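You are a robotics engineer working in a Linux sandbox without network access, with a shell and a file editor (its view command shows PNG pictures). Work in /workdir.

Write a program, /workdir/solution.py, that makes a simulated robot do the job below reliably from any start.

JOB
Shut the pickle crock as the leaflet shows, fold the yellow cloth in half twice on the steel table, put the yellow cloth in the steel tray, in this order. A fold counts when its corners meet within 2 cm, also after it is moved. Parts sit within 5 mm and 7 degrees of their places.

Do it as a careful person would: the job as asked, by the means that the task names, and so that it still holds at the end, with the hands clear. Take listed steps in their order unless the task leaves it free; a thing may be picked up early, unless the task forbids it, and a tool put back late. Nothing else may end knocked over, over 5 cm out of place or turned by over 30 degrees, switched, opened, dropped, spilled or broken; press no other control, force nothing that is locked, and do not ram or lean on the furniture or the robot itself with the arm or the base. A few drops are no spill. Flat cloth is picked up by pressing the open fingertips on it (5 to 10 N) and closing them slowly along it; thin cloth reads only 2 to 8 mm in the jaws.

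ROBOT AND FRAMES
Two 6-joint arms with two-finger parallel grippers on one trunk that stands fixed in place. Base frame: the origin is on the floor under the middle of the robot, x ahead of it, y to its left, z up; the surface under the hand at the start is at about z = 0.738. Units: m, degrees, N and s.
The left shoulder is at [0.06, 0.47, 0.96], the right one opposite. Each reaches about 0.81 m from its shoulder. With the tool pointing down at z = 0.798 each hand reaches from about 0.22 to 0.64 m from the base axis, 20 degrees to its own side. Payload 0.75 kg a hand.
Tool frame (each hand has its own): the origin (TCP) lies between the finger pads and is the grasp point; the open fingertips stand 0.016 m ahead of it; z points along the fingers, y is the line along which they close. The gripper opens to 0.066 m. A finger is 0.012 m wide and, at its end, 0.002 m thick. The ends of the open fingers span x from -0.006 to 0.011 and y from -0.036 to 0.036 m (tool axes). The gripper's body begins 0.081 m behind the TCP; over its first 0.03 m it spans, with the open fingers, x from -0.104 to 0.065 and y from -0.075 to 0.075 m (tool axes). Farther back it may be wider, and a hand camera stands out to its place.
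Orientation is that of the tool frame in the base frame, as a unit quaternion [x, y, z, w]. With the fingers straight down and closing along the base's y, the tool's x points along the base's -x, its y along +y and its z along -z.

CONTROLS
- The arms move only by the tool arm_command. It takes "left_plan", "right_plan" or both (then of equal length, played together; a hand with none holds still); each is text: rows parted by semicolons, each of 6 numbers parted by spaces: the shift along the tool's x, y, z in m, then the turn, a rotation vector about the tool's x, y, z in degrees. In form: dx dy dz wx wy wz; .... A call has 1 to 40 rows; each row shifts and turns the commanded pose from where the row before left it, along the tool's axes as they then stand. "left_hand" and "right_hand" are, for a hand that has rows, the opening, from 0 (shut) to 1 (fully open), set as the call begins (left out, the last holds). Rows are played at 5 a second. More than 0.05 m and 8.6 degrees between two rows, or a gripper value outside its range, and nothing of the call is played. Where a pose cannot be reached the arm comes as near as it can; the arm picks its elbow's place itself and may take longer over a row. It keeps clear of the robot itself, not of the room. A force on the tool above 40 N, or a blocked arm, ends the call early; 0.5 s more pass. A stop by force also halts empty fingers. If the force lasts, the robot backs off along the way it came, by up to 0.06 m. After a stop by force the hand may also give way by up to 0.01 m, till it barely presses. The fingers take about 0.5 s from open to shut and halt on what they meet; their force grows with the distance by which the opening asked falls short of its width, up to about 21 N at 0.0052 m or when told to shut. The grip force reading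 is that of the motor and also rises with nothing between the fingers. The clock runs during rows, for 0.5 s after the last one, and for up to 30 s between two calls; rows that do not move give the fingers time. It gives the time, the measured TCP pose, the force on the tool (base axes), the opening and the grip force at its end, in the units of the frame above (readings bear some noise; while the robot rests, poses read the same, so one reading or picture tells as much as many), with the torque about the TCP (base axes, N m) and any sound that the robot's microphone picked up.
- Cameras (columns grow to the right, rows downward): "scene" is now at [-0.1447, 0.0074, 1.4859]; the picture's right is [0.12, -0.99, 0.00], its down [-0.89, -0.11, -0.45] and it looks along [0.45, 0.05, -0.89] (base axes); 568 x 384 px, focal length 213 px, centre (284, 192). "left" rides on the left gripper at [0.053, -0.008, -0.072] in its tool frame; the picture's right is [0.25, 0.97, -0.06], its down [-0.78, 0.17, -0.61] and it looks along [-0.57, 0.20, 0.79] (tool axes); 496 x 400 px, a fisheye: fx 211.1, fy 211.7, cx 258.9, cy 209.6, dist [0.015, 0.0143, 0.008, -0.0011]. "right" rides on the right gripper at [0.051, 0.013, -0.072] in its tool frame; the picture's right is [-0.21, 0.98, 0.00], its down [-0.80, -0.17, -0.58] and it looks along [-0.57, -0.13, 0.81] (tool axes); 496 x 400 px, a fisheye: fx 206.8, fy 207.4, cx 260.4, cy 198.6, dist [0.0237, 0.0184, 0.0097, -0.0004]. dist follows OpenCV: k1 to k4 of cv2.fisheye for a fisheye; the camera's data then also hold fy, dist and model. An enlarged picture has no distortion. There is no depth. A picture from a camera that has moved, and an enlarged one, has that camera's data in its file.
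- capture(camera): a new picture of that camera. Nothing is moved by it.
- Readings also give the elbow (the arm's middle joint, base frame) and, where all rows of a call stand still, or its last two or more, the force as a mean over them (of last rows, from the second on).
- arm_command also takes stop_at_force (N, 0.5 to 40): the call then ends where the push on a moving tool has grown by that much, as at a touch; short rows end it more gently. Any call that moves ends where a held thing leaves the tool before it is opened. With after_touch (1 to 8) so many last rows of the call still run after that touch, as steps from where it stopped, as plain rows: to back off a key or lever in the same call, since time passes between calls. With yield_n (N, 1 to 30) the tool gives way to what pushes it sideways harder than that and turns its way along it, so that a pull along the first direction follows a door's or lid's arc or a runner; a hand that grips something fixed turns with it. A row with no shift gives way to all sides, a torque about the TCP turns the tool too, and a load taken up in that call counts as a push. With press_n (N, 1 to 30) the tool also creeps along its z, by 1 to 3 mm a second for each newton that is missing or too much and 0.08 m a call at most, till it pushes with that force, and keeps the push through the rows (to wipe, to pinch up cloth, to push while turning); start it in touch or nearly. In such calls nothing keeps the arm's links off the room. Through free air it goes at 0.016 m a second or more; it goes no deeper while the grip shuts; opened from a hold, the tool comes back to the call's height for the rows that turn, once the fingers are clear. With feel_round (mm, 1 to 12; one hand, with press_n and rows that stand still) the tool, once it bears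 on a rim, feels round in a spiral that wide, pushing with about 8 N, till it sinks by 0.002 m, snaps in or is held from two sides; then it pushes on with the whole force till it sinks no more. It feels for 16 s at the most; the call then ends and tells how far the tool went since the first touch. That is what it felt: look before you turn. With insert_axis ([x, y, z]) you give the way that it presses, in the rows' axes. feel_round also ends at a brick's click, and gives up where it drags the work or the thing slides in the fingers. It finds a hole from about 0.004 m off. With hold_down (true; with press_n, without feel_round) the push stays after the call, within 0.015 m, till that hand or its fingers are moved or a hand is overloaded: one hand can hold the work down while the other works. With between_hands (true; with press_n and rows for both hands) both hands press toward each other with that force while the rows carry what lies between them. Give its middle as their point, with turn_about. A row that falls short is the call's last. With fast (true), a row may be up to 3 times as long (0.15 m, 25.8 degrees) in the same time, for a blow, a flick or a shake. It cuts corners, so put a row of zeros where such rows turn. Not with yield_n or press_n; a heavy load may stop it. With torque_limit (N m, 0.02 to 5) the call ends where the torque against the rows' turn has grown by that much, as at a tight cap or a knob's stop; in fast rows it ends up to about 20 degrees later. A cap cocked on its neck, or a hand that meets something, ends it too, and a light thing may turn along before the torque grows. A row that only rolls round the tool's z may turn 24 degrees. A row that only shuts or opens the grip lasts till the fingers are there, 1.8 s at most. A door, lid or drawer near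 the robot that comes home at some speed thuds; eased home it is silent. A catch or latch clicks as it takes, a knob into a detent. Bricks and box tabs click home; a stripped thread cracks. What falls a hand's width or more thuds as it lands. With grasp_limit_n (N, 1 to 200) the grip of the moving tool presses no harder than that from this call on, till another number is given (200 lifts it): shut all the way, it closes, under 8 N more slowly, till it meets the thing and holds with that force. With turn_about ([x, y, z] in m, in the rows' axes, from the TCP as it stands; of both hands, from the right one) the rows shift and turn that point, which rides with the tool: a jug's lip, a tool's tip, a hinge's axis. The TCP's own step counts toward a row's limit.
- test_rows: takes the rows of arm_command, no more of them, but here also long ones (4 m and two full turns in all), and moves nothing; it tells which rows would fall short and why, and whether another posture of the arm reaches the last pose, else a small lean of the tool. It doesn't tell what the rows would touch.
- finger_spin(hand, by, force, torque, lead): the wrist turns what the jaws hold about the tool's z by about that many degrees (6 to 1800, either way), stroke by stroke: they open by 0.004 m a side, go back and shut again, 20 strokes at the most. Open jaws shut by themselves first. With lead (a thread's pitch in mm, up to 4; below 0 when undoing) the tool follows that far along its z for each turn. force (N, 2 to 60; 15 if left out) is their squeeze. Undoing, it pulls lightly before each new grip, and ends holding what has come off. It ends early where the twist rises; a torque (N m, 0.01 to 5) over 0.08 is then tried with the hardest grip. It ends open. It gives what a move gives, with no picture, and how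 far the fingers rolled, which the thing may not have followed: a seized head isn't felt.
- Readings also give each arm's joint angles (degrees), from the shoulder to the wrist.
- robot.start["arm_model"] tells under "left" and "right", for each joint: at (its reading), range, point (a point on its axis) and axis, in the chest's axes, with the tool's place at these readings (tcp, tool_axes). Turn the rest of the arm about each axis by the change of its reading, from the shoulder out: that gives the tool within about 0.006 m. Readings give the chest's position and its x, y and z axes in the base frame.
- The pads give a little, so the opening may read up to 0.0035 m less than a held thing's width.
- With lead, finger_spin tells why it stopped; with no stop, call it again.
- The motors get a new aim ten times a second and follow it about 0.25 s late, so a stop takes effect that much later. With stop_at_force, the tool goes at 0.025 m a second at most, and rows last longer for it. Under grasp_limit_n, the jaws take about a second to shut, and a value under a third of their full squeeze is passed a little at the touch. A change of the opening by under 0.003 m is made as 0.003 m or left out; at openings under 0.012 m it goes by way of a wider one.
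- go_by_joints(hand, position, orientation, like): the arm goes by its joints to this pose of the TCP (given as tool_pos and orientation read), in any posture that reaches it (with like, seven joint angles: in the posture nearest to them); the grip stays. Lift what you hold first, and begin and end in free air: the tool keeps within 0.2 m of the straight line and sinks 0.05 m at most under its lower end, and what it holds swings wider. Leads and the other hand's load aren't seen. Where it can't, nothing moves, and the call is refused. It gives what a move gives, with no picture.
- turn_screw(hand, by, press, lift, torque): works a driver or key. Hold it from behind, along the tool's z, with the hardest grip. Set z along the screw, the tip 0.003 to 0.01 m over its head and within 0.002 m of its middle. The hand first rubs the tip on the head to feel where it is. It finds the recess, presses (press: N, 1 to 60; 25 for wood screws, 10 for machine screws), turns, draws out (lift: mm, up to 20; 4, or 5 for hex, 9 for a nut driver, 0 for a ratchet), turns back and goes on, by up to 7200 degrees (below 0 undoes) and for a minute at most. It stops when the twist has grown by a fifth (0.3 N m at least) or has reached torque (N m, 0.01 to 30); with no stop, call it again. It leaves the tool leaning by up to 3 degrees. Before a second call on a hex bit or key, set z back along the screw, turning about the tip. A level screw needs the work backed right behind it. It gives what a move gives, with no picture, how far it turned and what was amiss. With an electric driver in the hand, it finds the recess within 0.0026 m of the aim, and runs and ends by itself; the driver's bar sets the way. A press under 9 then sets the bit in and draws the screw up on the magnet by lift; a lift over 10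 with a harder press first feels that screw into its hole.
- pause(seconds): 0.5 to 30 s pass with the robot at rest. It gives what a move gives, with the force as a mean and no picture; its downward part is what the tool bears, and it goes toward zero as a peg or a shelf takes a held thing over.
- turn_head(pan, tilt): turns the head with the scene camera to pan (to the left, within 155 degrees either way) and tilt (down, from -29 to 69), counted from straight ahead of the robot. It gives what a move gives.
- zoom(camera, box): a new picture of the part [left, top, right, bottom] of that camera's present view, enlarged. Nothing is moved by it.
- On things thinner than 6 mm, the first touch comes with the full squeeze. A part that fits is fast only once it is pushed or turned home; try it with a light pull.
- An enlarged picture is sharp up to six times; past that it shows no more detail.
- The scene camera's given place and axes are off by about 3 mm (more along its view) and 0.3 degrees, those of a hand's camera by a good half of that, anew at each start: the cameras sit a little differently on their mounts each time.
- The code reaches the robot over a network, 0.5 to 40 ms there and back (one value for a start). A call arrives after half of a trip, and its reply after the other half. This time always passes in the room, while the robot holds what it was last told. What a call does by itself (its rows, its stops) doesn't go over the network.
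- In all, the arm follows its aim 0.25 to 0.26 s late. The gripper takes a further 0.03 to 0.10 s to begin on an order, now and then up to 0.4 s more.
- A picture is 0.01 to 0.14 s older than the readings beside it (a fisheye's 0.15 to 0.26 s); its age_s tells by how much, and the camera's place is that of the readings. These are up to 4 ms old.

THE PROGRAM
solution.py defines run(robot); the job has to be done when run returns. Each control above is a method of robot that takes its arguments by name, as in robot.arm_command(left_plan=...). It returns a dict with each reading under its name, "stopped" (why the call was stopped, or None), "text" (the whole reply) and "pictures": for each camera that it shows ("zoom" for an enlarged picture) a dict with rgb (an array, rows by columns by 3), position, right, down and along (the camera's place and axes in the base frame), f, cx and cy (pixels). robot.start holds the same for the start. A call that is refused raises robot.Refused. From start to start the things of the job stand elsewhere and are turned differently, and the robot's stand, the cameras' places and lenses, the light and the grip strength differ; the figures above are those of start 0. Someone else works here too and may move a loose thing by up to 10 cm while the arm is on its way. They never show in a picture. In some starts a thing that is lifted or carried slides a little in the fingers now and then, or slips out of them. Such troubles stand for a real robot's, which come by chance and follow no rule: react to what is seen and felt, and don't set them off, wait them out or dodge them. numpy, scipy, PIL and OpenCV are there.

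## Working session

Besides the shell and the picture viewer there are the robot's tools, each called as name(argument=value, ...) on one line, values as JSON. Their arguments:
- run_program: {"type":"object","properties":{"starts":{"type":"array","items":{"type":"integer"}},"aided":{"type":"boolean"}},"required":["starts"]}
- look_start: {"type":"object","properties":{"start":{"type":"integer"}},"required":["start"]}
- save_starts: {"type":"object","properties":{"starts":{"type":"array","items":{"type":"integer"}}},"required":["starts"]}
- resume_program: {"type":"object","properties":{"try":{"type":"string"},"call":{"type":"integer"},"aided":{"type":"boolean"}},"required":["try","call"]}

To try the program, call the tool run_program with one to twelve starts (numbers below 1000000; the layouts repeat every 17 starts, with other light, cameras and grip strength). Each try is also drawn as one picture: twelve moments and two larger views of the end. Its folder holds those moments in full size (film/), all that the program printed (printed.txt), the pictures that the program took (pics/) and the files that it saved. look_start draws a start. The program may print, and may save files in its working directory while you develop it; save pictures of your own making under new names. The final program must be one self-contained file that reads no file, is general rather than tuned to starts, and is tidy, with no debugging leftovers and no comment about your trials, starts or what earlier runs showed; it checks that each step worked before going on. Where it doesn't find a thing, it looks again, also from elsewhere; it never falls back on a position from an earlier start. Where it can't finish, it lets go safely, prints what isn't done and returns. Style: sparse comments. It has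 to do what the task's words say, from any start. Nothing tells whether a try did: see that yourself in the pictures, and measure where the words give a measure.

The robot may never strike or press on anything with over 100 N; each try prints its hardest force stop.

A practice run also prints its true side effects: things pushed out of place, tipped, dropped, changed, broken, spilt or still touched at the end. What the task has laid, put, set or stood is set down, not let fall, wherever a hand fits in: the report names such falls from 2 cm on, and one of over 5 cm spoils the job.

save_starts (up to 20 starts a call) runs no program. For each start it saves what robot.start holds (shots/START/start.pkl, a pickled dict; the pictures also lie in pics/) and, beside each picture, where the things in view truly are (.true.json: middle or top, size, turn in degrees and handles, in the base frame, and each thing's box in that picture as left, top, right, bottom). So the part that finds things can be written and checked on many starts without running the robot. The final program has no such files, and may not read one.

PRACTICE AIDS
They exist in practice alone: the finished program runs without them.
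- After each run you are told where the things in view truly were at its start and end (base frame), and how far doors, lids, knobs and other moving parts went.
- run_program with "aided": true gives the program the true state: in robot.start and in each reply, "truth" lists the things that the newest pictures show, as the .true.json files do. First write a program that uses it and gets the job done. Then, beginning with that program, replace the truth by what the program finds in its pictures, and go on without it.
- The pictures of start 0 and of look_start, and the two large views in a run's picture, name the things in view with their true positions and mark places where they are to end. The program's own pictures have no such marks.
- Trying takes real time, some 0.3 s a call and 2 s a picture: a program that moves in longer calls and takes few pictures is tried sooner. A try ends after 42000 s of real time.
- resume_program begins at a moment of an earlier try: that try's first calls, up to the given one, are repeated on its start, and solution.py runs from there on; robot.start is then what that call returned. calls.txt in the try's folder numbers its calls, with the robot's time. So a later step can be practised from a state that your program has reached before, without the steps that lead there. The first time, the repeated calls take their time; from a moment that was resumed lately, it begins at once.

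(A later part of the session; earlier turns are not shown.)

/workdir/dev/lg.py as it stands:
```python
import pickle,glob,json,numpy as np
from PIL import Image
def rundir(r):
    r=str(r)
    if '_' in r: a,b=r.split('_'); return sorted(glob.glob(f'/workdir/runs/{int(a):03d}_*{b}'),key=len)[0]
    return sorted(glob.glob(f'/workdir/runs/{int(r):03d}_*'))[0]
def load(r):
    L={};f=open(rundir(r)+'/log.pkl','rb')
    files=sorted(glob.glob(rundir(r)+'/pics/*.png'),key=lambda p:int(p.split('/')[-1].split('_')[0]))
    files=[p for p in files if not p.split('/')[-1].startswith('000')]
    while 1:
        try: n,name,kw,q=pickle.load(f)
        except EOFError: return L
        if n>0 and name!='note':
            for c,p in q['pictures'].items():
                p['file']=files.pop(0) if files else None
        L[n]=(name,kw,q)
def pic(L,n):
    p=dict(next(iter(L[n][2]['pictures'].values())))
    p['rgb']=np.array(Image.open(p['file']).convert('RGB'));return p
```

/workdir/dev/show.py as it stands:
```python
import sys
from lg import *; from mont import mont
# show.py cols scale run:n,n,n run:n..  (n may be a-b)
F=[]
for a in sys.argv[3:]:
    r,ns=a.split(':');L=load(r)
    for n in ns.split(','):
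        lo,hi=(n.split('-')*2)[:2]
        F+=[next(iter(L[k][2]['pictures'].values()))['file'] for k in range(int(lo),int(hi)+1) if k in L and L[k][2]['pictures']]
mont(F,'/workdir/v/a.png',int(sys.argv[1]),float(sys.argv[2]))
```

run_program(starts=[0,1,2,3,4,5,7,9,13], aided=true)

```text
start 0: the program ran to its end; ended at 145 s after 91 calls; force stops 0; side effects: none; picture: runs/024_start0/film.png
truly, at the start (base frame, m): wooden disc middle [0.398, 0.345, 0.767], turned -89.0 degrees; stone ring middle [0.528, 0.217, 0.755], turned -78.0 degrees; stone ring middle [0.599, 0.233, 0.752], turned -84.0 degrees; crock lid middle [0.32, 0.242, 0.767], turned -89.0 degrees; yellow cloth middle [0.428, -0.04, 0.739], its own corners [[0.29, 0.163, 0.739], [0.27, -0.233, 0.743], [0.568, -0.244, 0.739], [0.584, 0.153, 0.739]], 100% lying open; steel table top [0.585, -0.041, 0.738], turned -89.0 degrees; cloth tray top [0.464, -0.397, 0.742], turned -103.0 degrees; crock work board middle [0.423, 0.291, 0.742], turned -89.0 degrees; pickle crock middle [0.525, 0.335, 0.796], turned -89.0 degrees
truly, at the end (base frame, m): wooden disc middle [0.398, 0.345, 0.767], turned -89.0 degrees; stone ring middle [0.528, 0.217, 0.755], turned -78.0 degrees; stone ring middle [0.599, 0.233, 0.752], turned -84.0 degrees; crock lid middle [0.32, 0.242, 0.767], turned -89.0 degrees; yellow cloth middle [0.42, -0.027, 0.745], its own corners [[0.346, 0.053, 0.739], [0.32, 0.054, 0.743], [0.295, -0.005, 0.739], [0.302, -0.018, 0.739]], 29% lying open; steel table top [0.585, -0.041, 0.738], turned -89.0 degrees; cloth tray top [0.464, -0.397, 0.742], turned -103.0 degrees; steel tray middle [0.464, -0.397, 0.749], turned -103.0 degrees; pickle crock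 middle [0.525, 0.335, 0.796], turned -89.0 degrees; crock work board middle [0.423, 0.291, 0.742], turned -89.0 degrees

start 1: the program ran to its end; ended at 240 s after 142 calls; force stops 0; side effects: none; picture: runs/024_start1/film.png
truly, at the start (base frame, m): wooden disc middle [0.422, 0.33, 0.776], turned -90.0 degrees; stone ring middle [0.445, 0.195, 0.764], turned -114.0 degrees; stone ring middle [0.554, 0.188, 0.764], turned -104.0 degrees; crock lid middle [0.342, 0.228, 0.776], turned -90.0 degrees; yellow cloth middle [0.468, -0.052, 0.749], its own corners [[0.306, 0.135, 0.748], [0.509, -0.113, 0.749], [0.602, -0.261, 0.748], [0.603, 0.138, 0.749]], 84% lying open; steel table top [0.6, -0.061, 0.747], turned -90.0 degrees; cloth tray top [0.442, -0.417, 0.751], turned -91.0 degrees; crock work board middle [0.446, 0.274, 0.751], turned -90.0 degrees; pickle crock middle [0.549, 0.316, 0.805], turned -90.0 degrees; steel tray middle [0.442, -0.417, 0.758], turned -91.0 degrees
truly, at the end (base frame, m): wooden disc middle [0.422, 0.33, 0.776], turned -90.0 degrees; stone ring middle [0.445, 0.195, 0.764], turned -114.0 degrees; stone ring middle [0.554, 0.188, 0.764], turned -104.0 degrees; crock lid middle [0.342, 0.228, 0.776], turned -90.0 degrees; yellow cloth middle [0.478, -0.043, 0.749], its own corners [[0.384, 0.158, 0.748], [0.359, -0.222, 0.76], [0.58, -0.235, 0.748], [0.581, 0.147, 0.749]], 72% lying open; steel table top [0.6, -0.061, 0.747], turned -90.0 degrees; cloth tray top [0.442, -0.417, 0.751], turned -91.0 degrees; steel tray middle [0.442, -0.417, 0.758], turned -91.0 degrees; pickle crock middle [0.549, 0.316, 0.805], turned -90.0 degrees; crock work board middle [0.446, 0.274, 0.751], turned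 -90.0 degrees

start 2: the program ran to its end; ended at 230 s after 131 calls; force stops 0; side effects: none; picture: runs/024_start2/film.png
truly, at the start (base frame, m): wooden disc middle [0.351, 0.365, 0.764], turned -114.0 degrees; stone ring middle [0.422, 0.167, 0.752], turned -15.0 degrees; stone ring middle [0.685, 0.168, 0.744], turned 126.0 degrees; crock lid middle [0.323, 0.223, 0.764], turned -92.0 degrees; yellow cloth middle [0.417, -0.063, 0.739], its own corners [[0.287, 0.134, 0.737], [0.271, -0.264, 0.74], [0.393, -0.135, 0.738], [0.582, 0.124, 0.737]], 87% lying open; steel table top [0.57, -0.075, 0.736], turned -92.0 degrees; cloth tray top [0.421, -0.4, 0.74], turned -85.0 degrees; pickle crock middle [0.533, 0.304, 0.793], turned -92.0 degrees; crock work board middle [0.429, 0.266, 0.74], turned -92.0 degrees
truly, at the end (base frame, m): wooden disc middle [0.351, 0.365, 0.764], turned -114.0 degrees; stone ring middle [0.422, 0.167, 0.752], turned -15.0 degrees; stone ring middle [0.685, 0.168, 0.744], turned 126.0 degrees; crock lid middle [0.323, 0.223, 0.764], turned -92.0 degrees; yellow cloth middle [0.523, -0.038, 0.74], its own corners [[0.534, 0.156, 0.738], [0.527, -0.231, 0.742], [0.4, -0.233, 0.737], [0.422, 0.16, 0.737]], 68% lying open; steel table top [0.57, -0.075, 0.736], turned -92.0 degrees; cloth tray top [0.421, -0.4, 0.74], turned -85.0 degrees; steel tray middle [0.421, -0.4, 0.747], turned -85.0 degrees; pickle crock middle [0.533, 0.304, 0.793], turned -92.0 degrees; crock work board middle [0.429, 0.266, 0.74], turned -92.0 degrees

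start 3: the program ran to its end; ended at 154 s after 96 calls; force stops 0; side effects: none; picture: runs/024_start3/film.png
truly, at the start (base frame, m): wooden disc middle [0.399, 0.475, 0.763], turned 176.0 degrees; stone ring middle [0.506, 0.306, 0.751], turned -91.0 degrees; stone ring middle [0.57, 0.29, 0.751], turned -165.0 degrees; crock lid middle [0.355, 0.323, 0.763], turned -85.0 degrees; yellow cloth middle [0.515, 0.042, 0.735], its own corners [[0.351, 0.224, 0.735], [0.387, -0.171, 0.739], [0.683, -0.141, 0.735], [0.644, 0.254, 0.736]], 100% lying open; steel table top [0.637, 0.058, 0.735], turned -85.0 degrees; cloth tray top [0.548, -0.275, 0.739], turned -81.0 degrees; crock work board middle [0.454, 0.379, 0.739], turned -85.0 degrees; pickle crock middle [0.553, 0.429, 0.792], turned -85.0 degrees; steel tray middle [0.548, -0.275, 0.746], turned -81.0 degrees
truly, at the end (base frame, m): wooden disc middle [0.399, 0.475, 0.763], turned 176.0 degrees; stone ring middle [0.506, 0.306, 0.751], turned -91.0 degrees; stone ring middle [0.57, 0.29, 0.751], turned -165.0 degrees; crock lid middle [0.355, 0.323, 0.763], turned -85.0 degrees; yellow cloth middle [0.467, 0.016, 0.739], its own corners [[0.396, 0.095, 0.735], [0.367, 0.093, 0.74], [0.371, 0.091, 0.737], [0.375, 0.082, 0.735]], 26% lying open; steel table top [0.637, 0.058, 0.735], turned -85.0 degrees; cloth tray top [0.548, -0.275, 0.739], turned -81.0 degrees; pickle crock middle [0.553, 0.429, 0.792], turned -85.0 degrees; crock work board middle [0.454, 0.379, 0.739], turned -85.0 degrees

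start 4: the program ran to its end; ended at 210 s after 121 calls; force stops 0; side effects: drying cloth is still touched; picture: runs/024_start4/film.png
truly, at the start (base frame, m): wooden disc middle [0.449, 0.383, 0.765], turned -85.0 degrees; stone ring middle [0.465, 0.249, 0.753], turned 122.0 degrees; stone ring middle [0.652, 0.248, 0.751], turned 105.0 degrees; crock lid middle [0.379, 0.274, 0.765], turned -85.0 degrees; yellow cloth middle [0.555, -0.011, 0.737], its own corners [[0.394, 0.175, 0.737], [0.422, -0.221, 0.741], [0.719, -0.196, 0.737], [0.687, 0.2, 0.737]], 100% lying open; steel table top [0.664, 0.012, 0.736], turned -85.0 degrees; cloth tray top [0.581, -0.352, 0.74], turned -100.0 degrees; crock work board middle [0.478, 0.33, 0.74], turned -85.0 degrees; pickle crock middle [0.576, 0.382, 0.794], turned -85.0 degrees
truly, at the end (base frame, m): wooden disc middle [0.449, 0.383, 0.765], turned -85.0 degrees; stone ring middle [0.465, 0.249, 0.753], turned 122.0 degrees; stone ring middle [0.652, 0.248, 0.751], turned 105.0 degrees; crock lid middle [0.379, 0.274, 0.765], turned -85.0 degrees; yellow cloth middle [0.477, -0.012, 0.737], its own corners [[0.659, 0.084, 0.739], [0.274, 0.035, 0.726], [0.276, 0.031, 0.722], [0.664, 0.079, 0.737]], 50% lying open; steel table top [0.664, 0.012, 0.736], turned -85.0 degrees; cloth tray top [0.581, -0.352, 0.74], turned -100.0 degrees; pickle crock leaflet middle [0.874, 0.067, 0.869], turned -80.0 degrees; crock work board middle [0.478, 0.33, 0.74], turned -85.0 degrees; pickle crock middle [0.576, 0.382, 0.794], turned -85.0 degrees; steel tray middle [0.581, -0.352, 0.747], turned -100.0 degrees

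start 5: the program ran to its end; ended at 141 s after 88 calls; force stops 0; side effects: none; picture: runs/024_start5/film.png
truly, at the start (base frame, m): wooden disc middle [0.353, 0.369, 0.775], turned -75.0 degrees; stone ring middle [0.469, 0.216, 0.763], turned -86.0 degrees; stone ring middle [0.568, 0.213, 0.763], turned -21.0 degrees; crock lid middle [0.326, 0.231, 0.775], turned -86.0 degrees; yellow cloth middle [0.465, -0.062, 0.747], its own corners [[0.312, 0.13, 0.747], [0.324, -0.267, 0.751], [0.622, -0.254, 0.747], [0.606, 0.143, 0.748]], 100% lying open; steel table top [0.605, -0.038, 0.746], turned -86.0 degrees; cloth tray top [0.458, -0.4, 0.75], turned -92.0 degrees; crock work board middle [0.426, 0.285, 0.75], turned -86.0 degrees; pickle crock middle [0.526, 0.334, 0.804], turned -86.0 degrees; pickle crock leaflet middle [0.733, -0.114, 0.879], turned -83.0 degrees
truly, at the end (base frame, m): wooden disc middle [0.353, 0.369, 0.775], turned -75.0 degrees; stone ring middle [0.469, 0.216, 0.763], turned -86.0 degrees; stone ring middle [0.568, 0.213, 0.763], turned -21.0 degrees; crock lid middle [0.326, 0.231, 0.775], turned -86.0 degrees; yellow cloth middle [0.42, -0.019, 0.75], its own corners [[0.338, 0.053, 0.747], [0.321, 0.057, 0.756], [0.324, 0.058, 0.75], [0.327, 0.048, 0.749]], 26% lying open; steel table top [0.605, -0.038, 0.746], turned -86.0 degrees; cloth tray top [0.458, -0.4, 0.75], turned -92.0 degrees; steel tray middle [0.458, -0.4, 0.757], turned -92.0 degrees; pickle crock middle [0.526, 0.334, 0.804], turned -86.0 degrees; crock work board middle [0.426, 0.285, 0.75], turned -86.0 degrees

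start 7: the program ran to its end; ended at 126 s after 79 calls; force stops 0; side effects: drying cloth is still touched; picture: runs/024_start7/film.png
truly, at the start (base frame, m): wooden disc middle [0.34, 0.374, 0.763], turned -16.0 degrees; stone ring middle [0.484, 0.213, 0.751], turned -84.0 degrees; stone ring middle [0.572, 0.192, 0.751], turned -179.0 degrees; crock lid middle [0.357, 0.229, 0.763], turned -85.0 degrees; yellow cloth middle [0.496, -0.047, 0.736], its own corners [[0.332, 0.136, 0.736], [0.366, -0.259, 0.739], [0.663, -0.231, 0.736], [0.626, 0.165, 0.736]], 100% lying open; steel table top [0.641, -0.035, 0.735], turned -85.0 degrees; cloth tray top [0.502, -0.391, 0.739], turned -77.0 degrees; crock work board middle [0.456, 0.285, 0.739], turned -85.0 degrees; pickle crock middle [0.555, 0.336, 0.792], turned -85.0 degrees
truly, at the end (base frame, m): wooden disc middle [0.34, 0.374, 0.763], turned -16.0 degrees; stone ring middle [0.484, 0.213, 0.751], turned -84.0 degrees; stone ring middle [0.572, 0.192, 0.751], turned -179.0 degrees; crock lid middle [0.357, 0.229, 0.763], turned -85.0 degrees; yellow cloth middle [0.465, -0.029, 0.736], its own corners [[0.647, 0.064, 0.737], [0.26, 0.023, 0.739], [0.262, 0.019, 0.735], [0.65, 0.06, 0.736]], 49% lying open; steel table top [0.641, -0.035, 0.735], turned -85.0 degrees; pickle crock leaflet middle [0.832, -0.04, 0.868], turned -70.0 degrees; crock work board middle [0.456, 0.285, 0.739], turned -85.0 degrees; pickle crock middle [0.555, 0.336, 0.792], turned -85.0 degrees; steel tray middle [0.502, -0.391, 0.746], turned -77.0 degrees

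start 9: the program ran to its end; ended at 141 s after 87 calls; force stops 0; side effects: none; picture: runs/024_start9/film.png
truly, at the start (base frame, m): wooden disc middle [0.426, 0.297, 0.767], turned -110.0 degrees; stone ring middle [0.441, 0.129, 0.755], turned -9.0 degrees; stone ring middle [0.627, 0.124, 0.751], turned 57.0 degrees; crock lid middle [0.338, 0.17, 0.767], turned -95.0 degrees; yellow cloth middle [0.425, -0.126, 0.739], its own corners [[0.296, 0.083, 0.739], [0.258, -0.312, 0.743], [0.555, -0.337, 0.739], [0.59, 0.059, 0.74]], 100% lying open; steel table top [0.569, -0.141, 0.738], turned -95.0 degrees; cloth tray top [0.423, -0.456, 0.742], turned -94.0 degrees; crock work board middle [0.446, 0.207, 0.742], turned -95.0 degrees; pickle crock middle [0.552, 0.239, 0.796], turned -95.0 degrees; steel tray middle [0.423, -0.456, 0.749], turned -94.0 degrees; pickle crock leaflet middle [0.761, -0.095, 0.871], turned -95.0 degrees
truly, at the end (base frame, m): wooden disc middle [0.426, 0.297, 0.767], turned -110.0 degrees; stone ring middle [0.441, 0.129, 0.755], turned -9.0 degrees; stone ring middle [0.627, 0.124, 0.751], turned 57.0 degrees; crock lid middle [0.338, 0.17, 0.767], turned -95.0 degrees; yellow cloth middle [0.416, -0.003, 0.743], its own corners [[0.345, 0.067, 0.739], [0.326, 0.085, 0.743], [0.324, 0.081, 0.739], [0.312, 0.045, 0.74]], 26% lying open; steel table top [0.569, -0.141, 0.738], turned -95.0 degrees; cloth tray top [0.423, -0.456, 0.742], turned -94.0 degrees; steel tray middle [0.423, -0.456, 0.749], turned -94.0 degrees

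start 13: the program ran to its end; ended at 234 s after 138 calls; force stops 0; side effects: none; picture: runs/024_start13/film.png
truly, at the start (base frame, m): wooden disc middle [0.327, 0.364, 0.776], turned 174.0 degrees; stone ring middle [0.47, 0.175, 0.764], turned 171.0 degrees; stone ring middle [0.6, 0.15, 0.756], turned -88.0 degrees; crock lid middle [0.292, 0.224, 0.776], turned -88.0 degrees; yellow cloth middle [0.404, -0.069, 0.748], its own corners [[0.25, 0.122, 0.748], [0.263, -0.275, 0.752], [0.561, -0.261, 0.748], [0.544, 0.136, 0.748]], 100% lying open; steel table top [0.562, -0.053, 0.747], turned -88.0 degrees; cloth tray top [0.453, -0.405, 0.751], turned -96.0 degrees; crock work board middle [0.394, 0.275, 0.751], turned -88.0 degrees; pickle crock middle [0.495, 0.321, 0.805], turned -88.0 degrees
truly, at the end (base frame, m): wooden disc middle [0.327, 0.364, 0.776], turned 174.0 degrees; stone ring middle [0.47, 0.175, 0.764], turned 171.0 degrees; stone ring middle [0.6, 0.15, 0.756], turned -88.0 degrees; crock lid middle [0.292, 0.224, 0.776], turned -88.0 degrees; yellow cloth middle [0.426, -0.041, 0.755], its own corners [[0.331, 0.029, 0.748], [0.329, 0.032, 0.754], [0.306, -0.053, 0.748], [0.313, -0.031, 0.748]], 27% lying open; steel table top [0.562, -0.053, 0.747], turned -88.0 degrees; cloth tray top [0.453, -0.405, 0.751], turned -96.0 degrees; steel tray middle [0.453, -0.405, 0.758], turned -96.0 degrees; pickle crock middle [0.495, 0.321, 0.805], turned -88.0 degrees; crock work board middle [0.394, 0.275, 0.751], turned -88.0 degrees
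```

```bash
cd /workdir/dev; ./dd 24 1 2; for s in 0 3 4 5 7 9 13; do ./dd 24 $s | sed -n '1p;/FOLD1/,$p'; done
```

```text
== 1
25 look [457.6 -71.4] [302.8 398.2] -0.5 0.62
40 pinch left 3.1 right 0.0
45 look [460.4 -66.6] [302.6 395. ] -1.6 0.61
45 SPREAD [1 2 1 1] 0.81
57 pinch left 2.5 right 4.6
60 hang 0.05 dx [-33 -29  25   7] z [ 80  72 332 316] w [2.5 2.1]
67 look [503.9 -65.5] [239.2 397.7] -5.5 0.52
67 SPREAD [ 1 13  1  2] 0.71
79 pinch left 8.8 right 7.4
80 pinched [-27.3 -12.4] [182.5 393.1] 0.42 true [-137 -117  108   48]
85 look [493.2 -61.6] [211.8 395. ] -0.0 0.8
97 pinch left 0.0 right 0.0
98 pinched [4.5 3.1] [178.  397.7] 0.53 true [-119 -122   99   73]
103 look [492.4 -57.8] [214.6 397.4] 1.2 0.82
117 pinch left 0.0 right 0.0
118 pinched [ 2.9 -1.2] [178.9 396.7] 0.49 true [-119 -121   93   75]
123 look [493.3 -56.1] [215.8 396.8] 1.6 0.82
136 pinch left 7.5 right 8.5
137 pinched [-0.9 -0.3] [180.4 396.7] 0.47 true [-118 -121   94   75]
142 look [477.9 -52.9] [215.5 397.7] -2.8 0.79
142 robot))
         ~~~~^^^^^^^^^^
  File "solution.py", line 771, in main
    c.fold_first(flat);strip=c.look(.004);x.miss('FOLD1',[(3,0),(2,1)])
    ~~~~~~~~~~~~^^^^^^
  File "solution.py", line 678, in fold_first
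    raise Setback("the cloth could not be pinched evenly")
<run_path>.Setback: the cloth could not be pinched evenly

== 2
25 look [428.2 -69.3] [301.9 394.8] -0.6 0.64
40 pinch left 2.2 right 3.0
43 hang 0.05 dx [-7 -7  1 11] z [310 309  90  97] w [2.2 2.6]
50 look [537.7 -70.7] [225.1 391.5] -3.2 0.73
50 SPREAD [2 3 1 1] 0.66
63 pinch left 8.1 right 0.7
64 pinched [-4.7 -9.8] [179.2 391.1] 0.47 true [  -6   -7 -135 -130]
65 STOP ["left hand out of reach, approached as far as the arm can: row 1 (row 1: the arm can't take that pose from this posture; short by 0.0 m and 4.0 degrees)"]
69 look [526.4 -61.7] [218.8 394.5] -2.6 0.81
86 pinch left 0.0 right 0.0
87 pinched [-9.9 -1.2] [176.3 391.2] 0.39 true [  -8   -4 -131 -127]
88 STOP ["left hand out of reach, approached as far as the arm can: row 1 (row 1: the arm can't take that pose from this posture; short by 0.0 m and 3.0 degrees)"]
92 look [522.1 -54.4] [217.5 394.6] -2.3 0.71
106 pinch left 5.6 right 0.7
107 pinched [-9.4 -3.4] [176.  392.8] 0.42 true [  -8   -7 -132 -127]
108 STOP ["left hand out of reach, approached as far as the arm can: row 1 (row 1: the arm can't take that pose from this posture; short by 0.0 m and 3.0 degrees)"]
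112 look [515.8 -47.8] [215.1 395.3] -1.4 0.68
125 pinch left 0.0 right 0.7
126 pinched [-7.2 -0.8] [175.4 393.1] 0.39 true [  -7   -6 -132 -124]
127 STOP ["left hand out of reach, approached as far as the arm can: row 1 (row 1: the arm can't take that pose from this posture; short by 0.0 m and 3.0 degrees)"]
131 look [511.3 -41.1] [214.2 395.1] -1.5 0.68
131 robot))
         ~~~~^^^^^^^^^^
  File "solution.py", line 771, in main
    c.fold_first(flat);strip=c.look(.004);x.miss('FOLD1',[(3,0),(2,1)])
    ~~~~~~~~~~~~^^^^^^
  File "solution.py", line 678, in fold_first
    raise Setback("the cloth could not be pinched evenly")
<run_path>.Setback: the cloth could not be pinched evenly

== 0
49 FOLD1 [9 5] [5 2] [2 8 1 1] 0.51
60 slid [5.9, 8.46]
65 look [416.4 -21.3] [396.7 149.4] 3.9 0.84
65 TURNED [ 5 -7] [ 2 -5] [2 8 1 1] 0.51
78 pinch left 2.4 right 3.8
81 pinched [-20.6   1.8] [368.1 145. ] 0.56 true [ 173 -184 -194  182]
84 hang 0.08 dx [  5 -32  -9   6] z [52 50 20 19] w [2.4 3.8]
91 look [419. -23.] [235.4 162.5] 7.1 0.82
91 FOLD2 0.044 11 [-26   1] [-51 -58] [-44 -71] [1 5 1 1] 0.29
== 3
51 FOLD1 [3 3] [ 3 -1] [1 6 0 0] 0.51
65 slid [8.94, 5.99]
70 look [471.9  18.1] [398.2 148.5] 1.6 1.0
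70 TURNED [ 3 -2] [-1 -3] [2 5 0 0] 0.51
83 pinch left 6.3 right 8.0
86 pinched [ 3.9 -2. ] [363.1 149. ] 0.61 true [ 176 -180 -180  179]
89 hang 0.075 dx [  7 -11  -1   5] z [47 40 36 38] w [2.4 2.4]
96 look [465.5  18.1] [206.8 146.4] -3.5 0.87
96 FOLD2 0.044 15 [-29  -2] [-25  -4] [-21 -13] [0 5 2 0] 0.26
== 4
109 FOLD1 [6 5] [ 4 -1] [3 6 1 1] 0.51
121 STOP ['left hand out of reach, approached as far as the arm can: row 36 (row 36: joint 2 at its end (1 is at the shoulder); short by 0.005 m and 2.0 degrees)']
121 n move
    self.send({arm: poses[first:first + 40] for arm, poses in rows.items()}, **options)
    ~~~~~~~~~^^^^^^^^^^^^^^^^^^^^^^^^^^^^^^^^^^^^^^^^^^^^^^^^^^^^^^^^^^^^^^^^^^^^^^^^^^
  File "solution.py", line 165, in send
    raise Setback(reply["stopped"] or "a pose is out of reach")
<run_path>.Setback: a pose is out of reach

== 5
49 FOLD1 [2 3] [2 0] [2 8 1 1] 0.51
58 slid [6.95, 7.44]
63 look [427.9 -34.8] [393.5 149.2] 3.8 0.9
63 TURNED [ 1 -1] [ 0 -2] [3 8 1 1] 0.5
75 pinch left 6.5 right 4.2
78 pinched [-2.3  1. ] [360.9 148. ] 0.56 true [ 175 -179 -180  179]
81 hang 0.08 dx [ -3 -16  -9  -4] z [48 45 41 40] w [5.7 3.8]
88 look [419.4 -16.4] [207.2 149.4] -1.3 0.98
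88 FOLD2 0.05 11 [-17   4] [-14   5] [-11  -5] [ 1 10  4  3] 0.26
== 7
67 FOLD1 [4 2] [4 1] [2 4 1 1] 0.51
79 STOP ['left hand out of reach, approached as far as the arm can: row 36 (row 36: joint 2 at its end (1 is at the shoulder); short by 0.005 m and 2.0 degrees)']
79 n move
    self.send({arm: poses[first:first + 40] for arm, poses in rows.items()}, **options)
    ~~~~~~~~~^^^^^^^^^^^^^^^^^^^^^^^^^^^^^^^^^^^^^^^^^^^^^^^^^^^^^^^^^^^^^^^^^^^^^^^^^^
  File "solution.py", line 165, in send
    raise Setback(reply["stopped"] or "a pose is out of reach")
<run_path>.Setback: a pose is out of reach

== 9
47 FOLD1 [8 3] [4 0] [2 7 1 1] 0.51
57 slid [8.6, 2.82]
62 look [413.1 -34.6] [398.6 150.3] 7.1 0.74
62 TURNED [ 3 -5] [ 1 -4] [2 7 1 1] 0.51
74 pinch left 4.6 right 6.3
77 pinched [  5.4 -14.2] [347.2 145.1] 0.52 true [ 152 -163 -164  173]
80 hang 0.08 dx [ 4 -7  3  6] z [48 55 50 34] w [4.2 3.5]
87 look [417.5  -9.5] [207.3 154.7] -2.9 0.8
87 FOLD2 0.056 11 [-19  18] [-21  14] [-33 -22] [1 5 1 2] 0.26
== 13
99 FOLD1 [ 3 -6] [ 26 -10] [3 3 1 1] 0.51
109 slid [5.63, 7.59]
114 look [398.6 -29.8] [397.  148.9] 3.5 0.62
114 TURNED [-6 -4] [ -6 -27] [3 3 1 1] 0.5
125 pinch left 11.8 right 4.4
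128 pinched [-5.8  3.5] [350.7 151. ] 0.55 true [ 170 -170 -180  164]
131 hang 0.08 dx [ -6 -18 -16  -2] z [34 51 23 18] w [11.2  3.7]
138 look [423.2 -37.9] [219.6 169.1] 9.2 0.52
138 FOLD2 0.064 11 [-2  3] [-25 -82] [-18 -60] [1 7 1 1] 0.27
```

```bash
cd /workdir/dev; python - <<'EOF'
from lg import *
L=load('23_start9');print(L[104][2]['text'][760:]);print(L[102][2]['right_mean force'],L[102][2]['right_joint angles'],L[104][1]); print(L[0][2]['arm_model']['right']['range'])
EOF
for s in 4 7 13; do ./dd 24 $s | sed -n '1,/FOLD1/p' | grep -v look | cut -c1-110; done; python show.py 4 0.7 24_start0:79-81,84 24_start3:84-86,89 24_start9:75-77,80 24_start13:126-128,131
```

```text
e arm can: row 1 (row 1: the arm can't take that pose from this posture; short by 0.0 m and 3.0 degrees)
left joints allow a turn about the tool's z of: [110.0, -240.0]
right joints allow a turn about the tool's z of: [270.0, -80.0]
chest position: [-0.0001, -0.0001, 0.9599]
chest axes: [[1.0, 0.0, 0.0003], [0.0, 1.0, 0.0], [-0.0003, 0.0, 1.0]]
head pan, tilt: [-0.1, 52.0]
[0.0, 0.5, 16.74] [36.3, 42.4, 0.0, 91.9, 44.5, 38.6, -94.2] {'grasp_limit_n': 200, 'left_hand': 0.8484848484848485, 'right_hand': 0.8484848484848485, 'left_plan': '0.000000 0.000000 0.000000 0.000000 0.000000 0.000000;0.000000 0.000000 0.000000 0.000000 0.000000 0.000000;0.000000 0.000000 0.000000 0.000000 0.000000 0.000000;0.000000 0.000000 0.000000 0.000000 0.000000 0.000000', 'right_plan': '0.000000 0.000000 0.000000 0.000000 0.000000 0.000000;0.000000 0.000000 0.000000 0.000000 0.000000 0.000000;0.000000 0.000000 0.000000 0.000000 0.000000 0.000000;0.000000 0.000000 0.000000 0.000000 0.000000 0.000000'}
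[[-175.0, 175.0], [-104.0, 70.0], [0.0, 0.0], [2.0, 178.0], [-175.0, 175.0], [-105.0, 126.0], [-175.0, 175.0]]
== 4
38 pinch left 5.6 right 4.7
39 pinched [-5.8  5.4] [267.9 390.4] 0.62 true [-137 -134  125  124]
59 pinch left 5.4 right 4.2
60 pinched [ 1.9 -1. ] [264.1 391.9] 0.68 true [-132 -135  122  128]
61 STOP ["right hand out of reach, approached as far as the arm can: row 1 (row 1: the arm can't take that pos
80 pinch left 8.2 right 4.4
81 pinched [-1.2  0. ] [262.1 396.9] 0.72 true [-135 -136  125  127]
98 pinch left 3.3 right 2.6
99 pinched [-2.8  0.6] [263.2 396.9] 0.73 true [-136 -135  124  127]
102 hang 0.08 dx [  4 -16  -9  10] z [36 33 33 38] w [1.7 2.3]
109 FOLD1 [6 5] [ 4 -1] [3 6 1 1] 0.51
== 7
40 pinch left 2.0 right 8.8
41 pinched [-8.8  5.8] [266.7 395.9] 0.59 true [-136 -132  126  127]
56 pinch left 2.4 right 2.4
57 pinched [-8.2 -0.1] [265.4 398.7] 0.65 true [-137 -136  125  127]
60 hang 0.08 dx [-3 -7  1  0] z [39 39 41 40] w [2.4 2.4]
67 FOLD1 [4 2] [4 1] [2 4 1 1] 0.51
== 13
37 pinch left 5.0 right 2.3
38 pinched [7.1 3.1] [267.8 396.7] 0.48 true [-121 -134  125  128]
53 pinch left 4.6 right 6.0
54 pinched [ 0.5 -4.4] [263.3 396.4] 0.43 true [-126 -132  117  130]
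69 pinch left 2.3 right 6.2
70 pinched [-2.5 -2.8] [263.1 394.5] 0.52 true [-132 -129  116  130]
88 pinch left 1.9 right 2.2
89 pinched [ 0.4 -7.5] [259.2 395.4] 0.54 true [-131 -129  108  132]
92 hang 0.08 dx [  3 -11   1   8] z [38 43 62 33] w [1.8 2.2]
99 FOLD1 [ 3 -6] [ 26 -10] [3 3 1 1] 0.51
```

View /workdir/v/a.png

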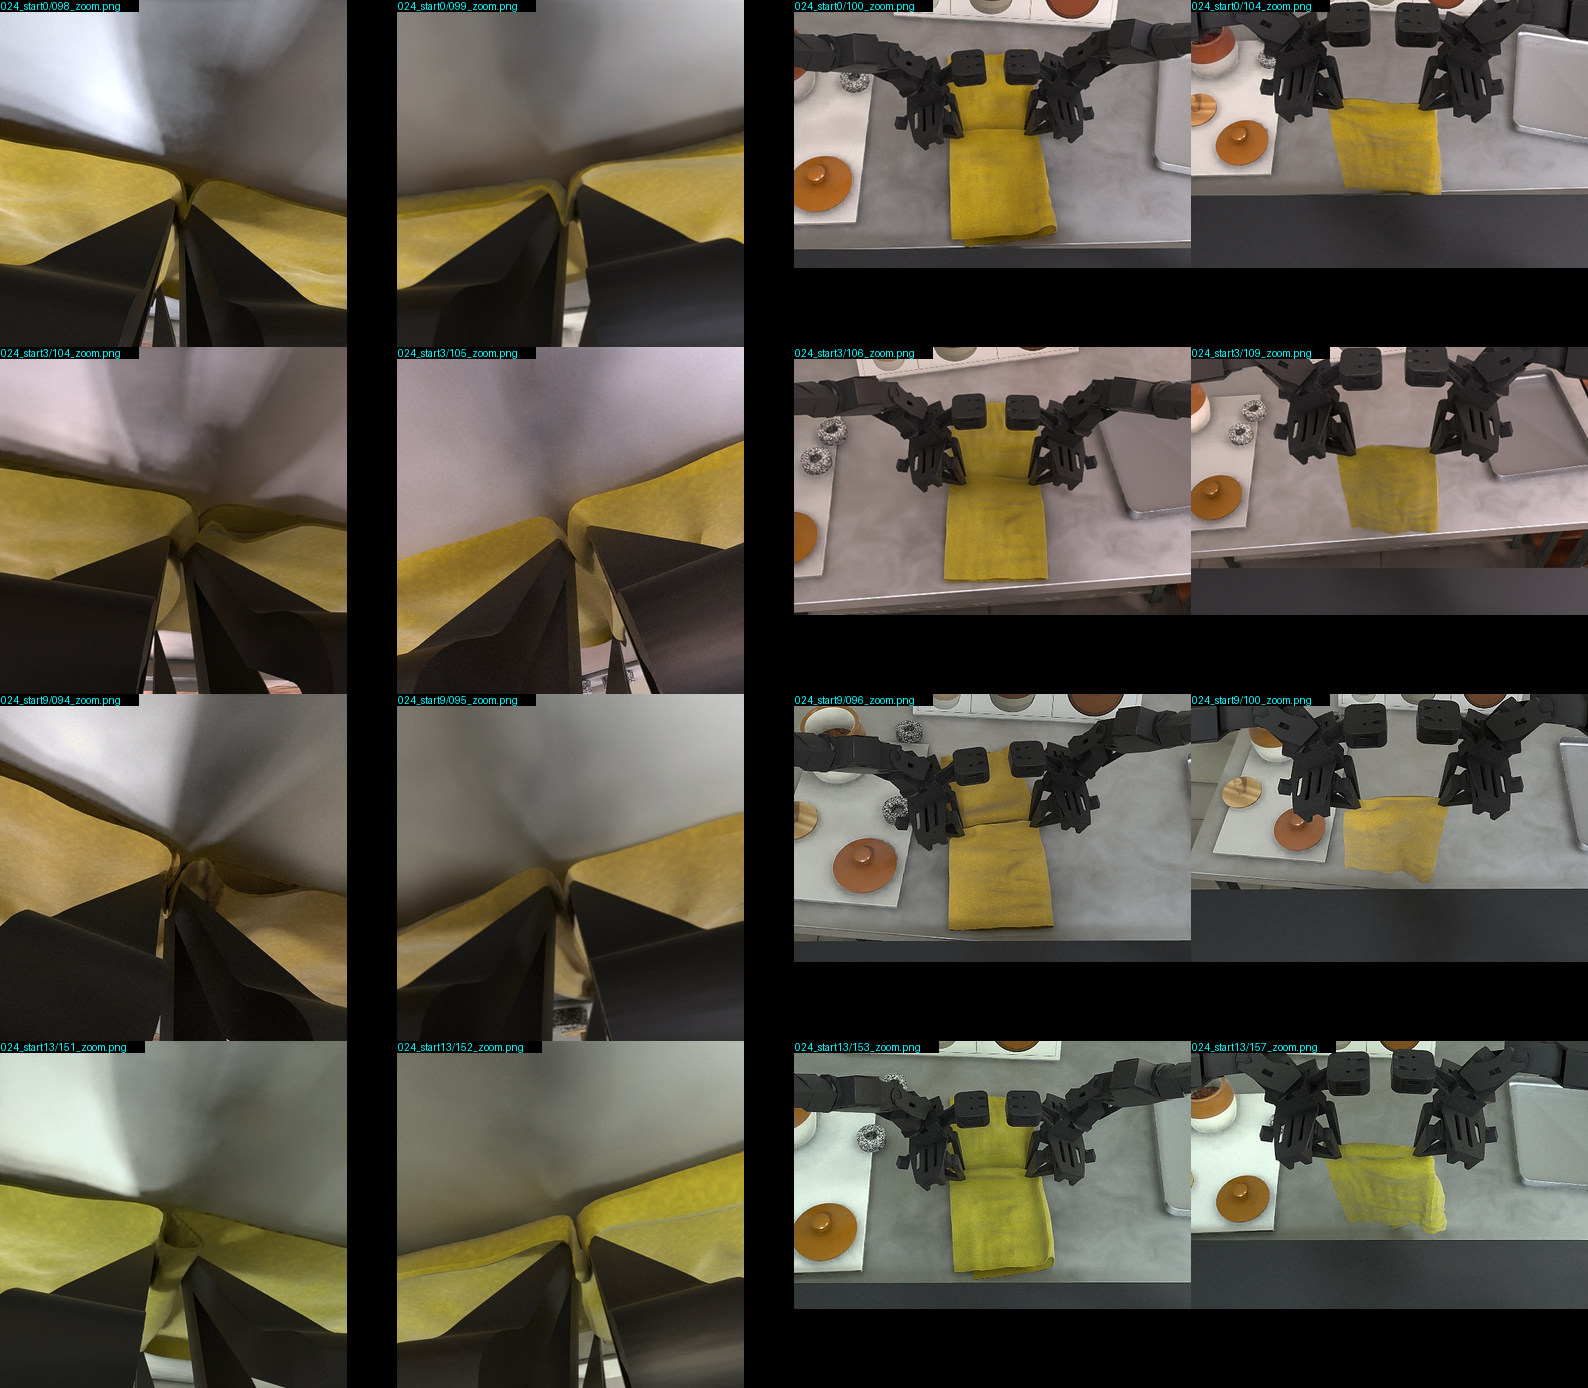

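```bash
cd /workdir/dev; for s in 0 13 5 9 7; do ./dd 22 $s | sed -n '1p;/FOLD1/,$p' | cut -c1-150 | head -12; done; for d in ../runs/021_*; do echo $d; grep -h -A4 FOLD1 $d/dbg.txt | cut -c1-170 | grep -v FOLD1 | tail -2; grep FOLD2 $d/dbg.txt; done; python show.py 4 0.7 24_start0:91 24_start3:96 24_start5:88 24_start9:87 24_start1:60,67 24_start2:43,50
```

```text
== 0
43 FOLD1 [9 4] [6 2] 0.51
56 pinch2 right 0 [6.5 2.4]
57 [ 151.3 -180.5 -197.2  185. ]
62 FOLD2 [97  7] [240 -37] [247 121] 0.41
== 13
41 FOLD1 [3 2] [4 0] 0.52
54 pinch2 right 0 [4.9]
55 [ 181.2 -180.9 -181.   184.1]
60 FOLD2 [  8 -64] [ 13 -63] [3 3] 0.26
== 5
42 FOLD1 [2 0] [ 8 -1] 0.51
56 pinch2 right 0 [3.4]
57 [ 183.7 -183.5 -184.7  183.7]
62 FOLD2 [ 12 -50] [ 17 -41] [8 0] 0.26
== 9
42 FOLD1 [5 2] [ 4 -1] 0.51
54 pinch2 right 0 [2.4]
55 [ 183.5 -182.3 -187.1  188.9]
60 FOLD2 [  -9 -100] [   1 -144] [60 38] 0.28
== 7
44 FOLD1 [1 1] [3 1] 0.52
56 pinch2 right 0 [3.2]
57 [ 183.3 -179.4 -179.5  185.2]
62 FOLD2 [-25 -83] [-23 -83] [ 0 -1] 0.26
../runs/021_start0
65 tw 0 sp 0.08 [-27  71] [ 36 118] [-108  270] 0.4
69 tw 15 sp 0.08 [-26  81] [ 39 141] [-126  255] 0.43
../runs/021_start10
69 tw 0 sp 0.08 [18  0] [12  3] [2 6] 0.26
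73 tw 15 sp 0.08 [24 41] [ 2 27] [-5 15] 0.27
../runs/021_start13
67 tw 0 sp 0.08 [ 6 59] [-23  48] [-35  52] 0.27
71 tw 15 sp 0.08 [-5 59] [-30  48] [-43  54] 0.26
../runs/021_start17
64 tw 0 sp 0.08 [ 31 -23] [ 9 92] [-65  69] 0.32
68 tw 15 sp 0.08 [27 -9] [ -2 126] [-74  73] 0.34
../runs/021_start5
66 tw 0 sp 0.08 [19 14] [ 3 33] [-7 21] 0.27
70 tw 15 sp 0.08 [ 6 38] [-8 62] [-18  33] 0.29
../runs/021_start8
67 tw 0 sp 0.08 [26 21] [-4 49] [-4 17] 0.26
71 tw 15 sp 0.08 [41 44] [-10  43] [-8 21] 0.27
```

View /workdir/v/a.png

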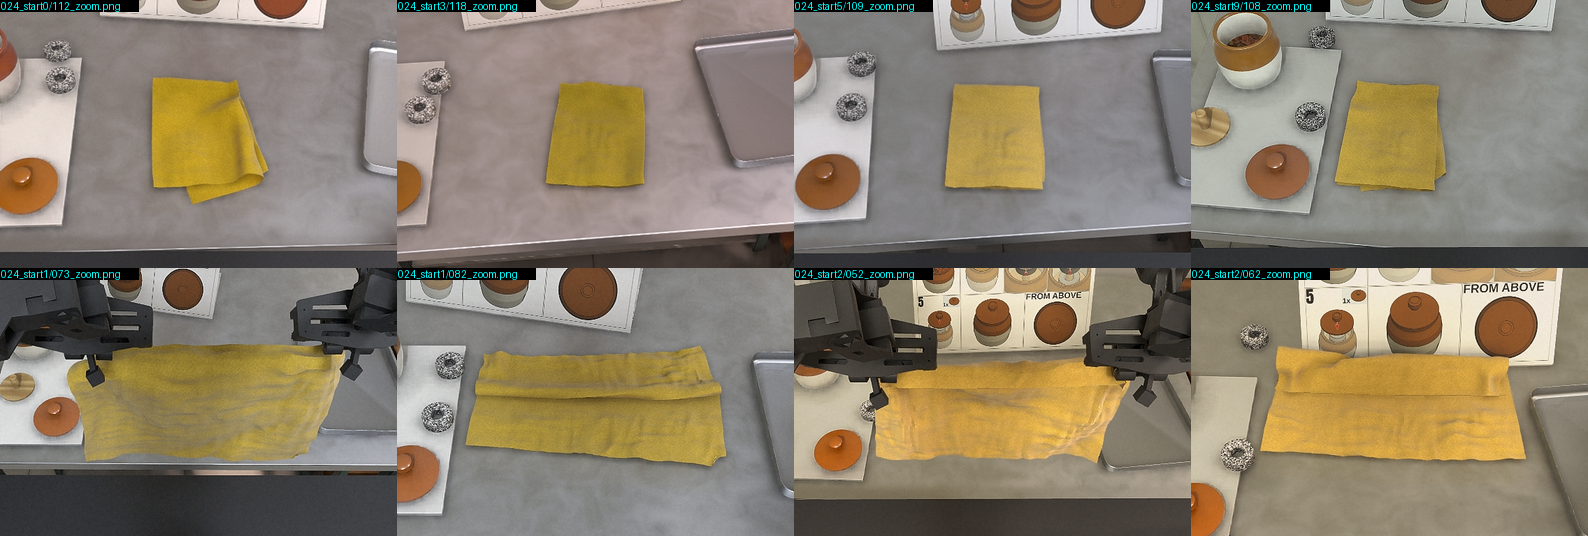

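```bash
cd /workdir/dev; python - <<'EOF'
from lg import *
L=load('24_start4')
for n in L:
    if L[n][0]=='arm_command' and (L[n][2]['right_tool_pos'][1]<-.55 or 58<=n<=62): q=L[n][2];print(n,q['right_tool_pos'],q['right_orientation'],q['right_wrist_force'],q['left_wrist_force'],q['clock'])
print([ (k,v) for k,v in L[61][2].items() if 'reach' in k or 'stop' in k])
L=load('24_start1')
for n in range(56,66):
    if L[n][0]=='arm_command': q=L[n][2];print(n,q['left_tool_pos'],q['right_tool_pos'],q['clock'],q['left_gripper_width'])
EOF
ls ../runs/024_start1/film; python show.py 2 1 24_start1:59,60 24_start2:42,43
```

```text
1 [0.314, -0.5786, 1.0244] [-0.001, 1.0, 0.013, -0.006] [-2.6, 2.0, -1.7] [-2.7, -1.6, -1.4] 3.4
23 [0.3172, -0.5778, 1.0262] [0.007, 1.0, 0.014, 0.027] [-2.3, 2.1, -2.0] [-2.3, -1.7, -2.0] 22.4
42 [0.3208, -0.5794, 1.0224] [0.005, 1.0, 0.019, 0.024] [1.5, -0.4, -0.3] [0.5, 0.2, -1.3] 56.7
58 [0.5793, -0.1513, 0.7572] [0.718, -0.673, -0.12, -0.133] [0.7, 0.5, 14.0] [-2.7, 0.4, 12.3] 84.0
59 [0.5781, -0.1513, 0.7573] [0.718, -0.673, -0.122, -0.129] [-3.8, -2.1, 14.4] [-2.3, -0.2, 13.7] 85.0
61 [0.5774, -0.1501, 0.7582] [0.717, -0.673, -0.126, -0.131] [1.4, -0.3, 3.3] [3.7, -3.0, 12.5] 91.4
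62 [0.5641, -0.1693, 0.7937] [0.718, -0.672, -0.127, -0.126] [7.3, 3.3, -2.3] [6.9, -5.1, -2.0] 93.3
63 [0.3093, -0.5786, 1.0032] [0.005, 0.999, 0.013, 0.033] [1.1, 0.6, -0.8] [-0.5, -1.0, -1.9] 97.0
84 [0.3185, -0.5755, 1.0163] [0.004, 0.999, 0.01, 0.032] [2.1, -0.9, -0.9] [1.3, -1.3, -2.2] 136.1
107 [0.3184, -0.575, 1.0169] [0.002, 0.999, 0.01, 0.031] [-0.2, 1.2, -2.5] [0.6, -1.0, -1.8] 180.6
[('stopped', None), ('right hand out of reach, approached as far as the arm can', "row 1 (row 1: the arm can't take that pose from this posture; short by 0.0 m and 3.0 degrees)")]
56 [0.5858, 0.1047, 0.765] [0.5915, -0.2068, 0.7658] 83.0 0.0029
57 [0.5857, 0.1047, 0.765] [0.5915, -0.2068, 0.7658] 84.0 0.0025
58 [0.2379, 0.0983, 1.0929] [0.246, -0.2125, 1.095] 91.3 0.0025
61 [0.3993, 0.0991, 1.0279] [0.4049, -0.2093, 1.0274] 94.7 0.0023
62 [0.5703, 0.1021, 0.7755] [0.5746, -0.2047, 0.7773] 99.6 0.0023
63 [0.5732, 0.1075, 0.7744] [0.5773, -0.2093, 0.7771] 101.5 0.0404
64 [0.5711, 0.1224, 0.8286] [0.5747, -0.2219, 0.8321] 103.0 0.0404
65 [0.3181, 0.5861, 1.0229] [0.313, -0.5642, 1.0116] 106.5 0.0404
00_0s.png
01_11s.png
02_25s.png
03_43s.png
04_67s.png
05_91s.png
06_107s.png
07_131s.png
08_156s.png
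09_187s.png
10_212s.png
11_240s.png
```

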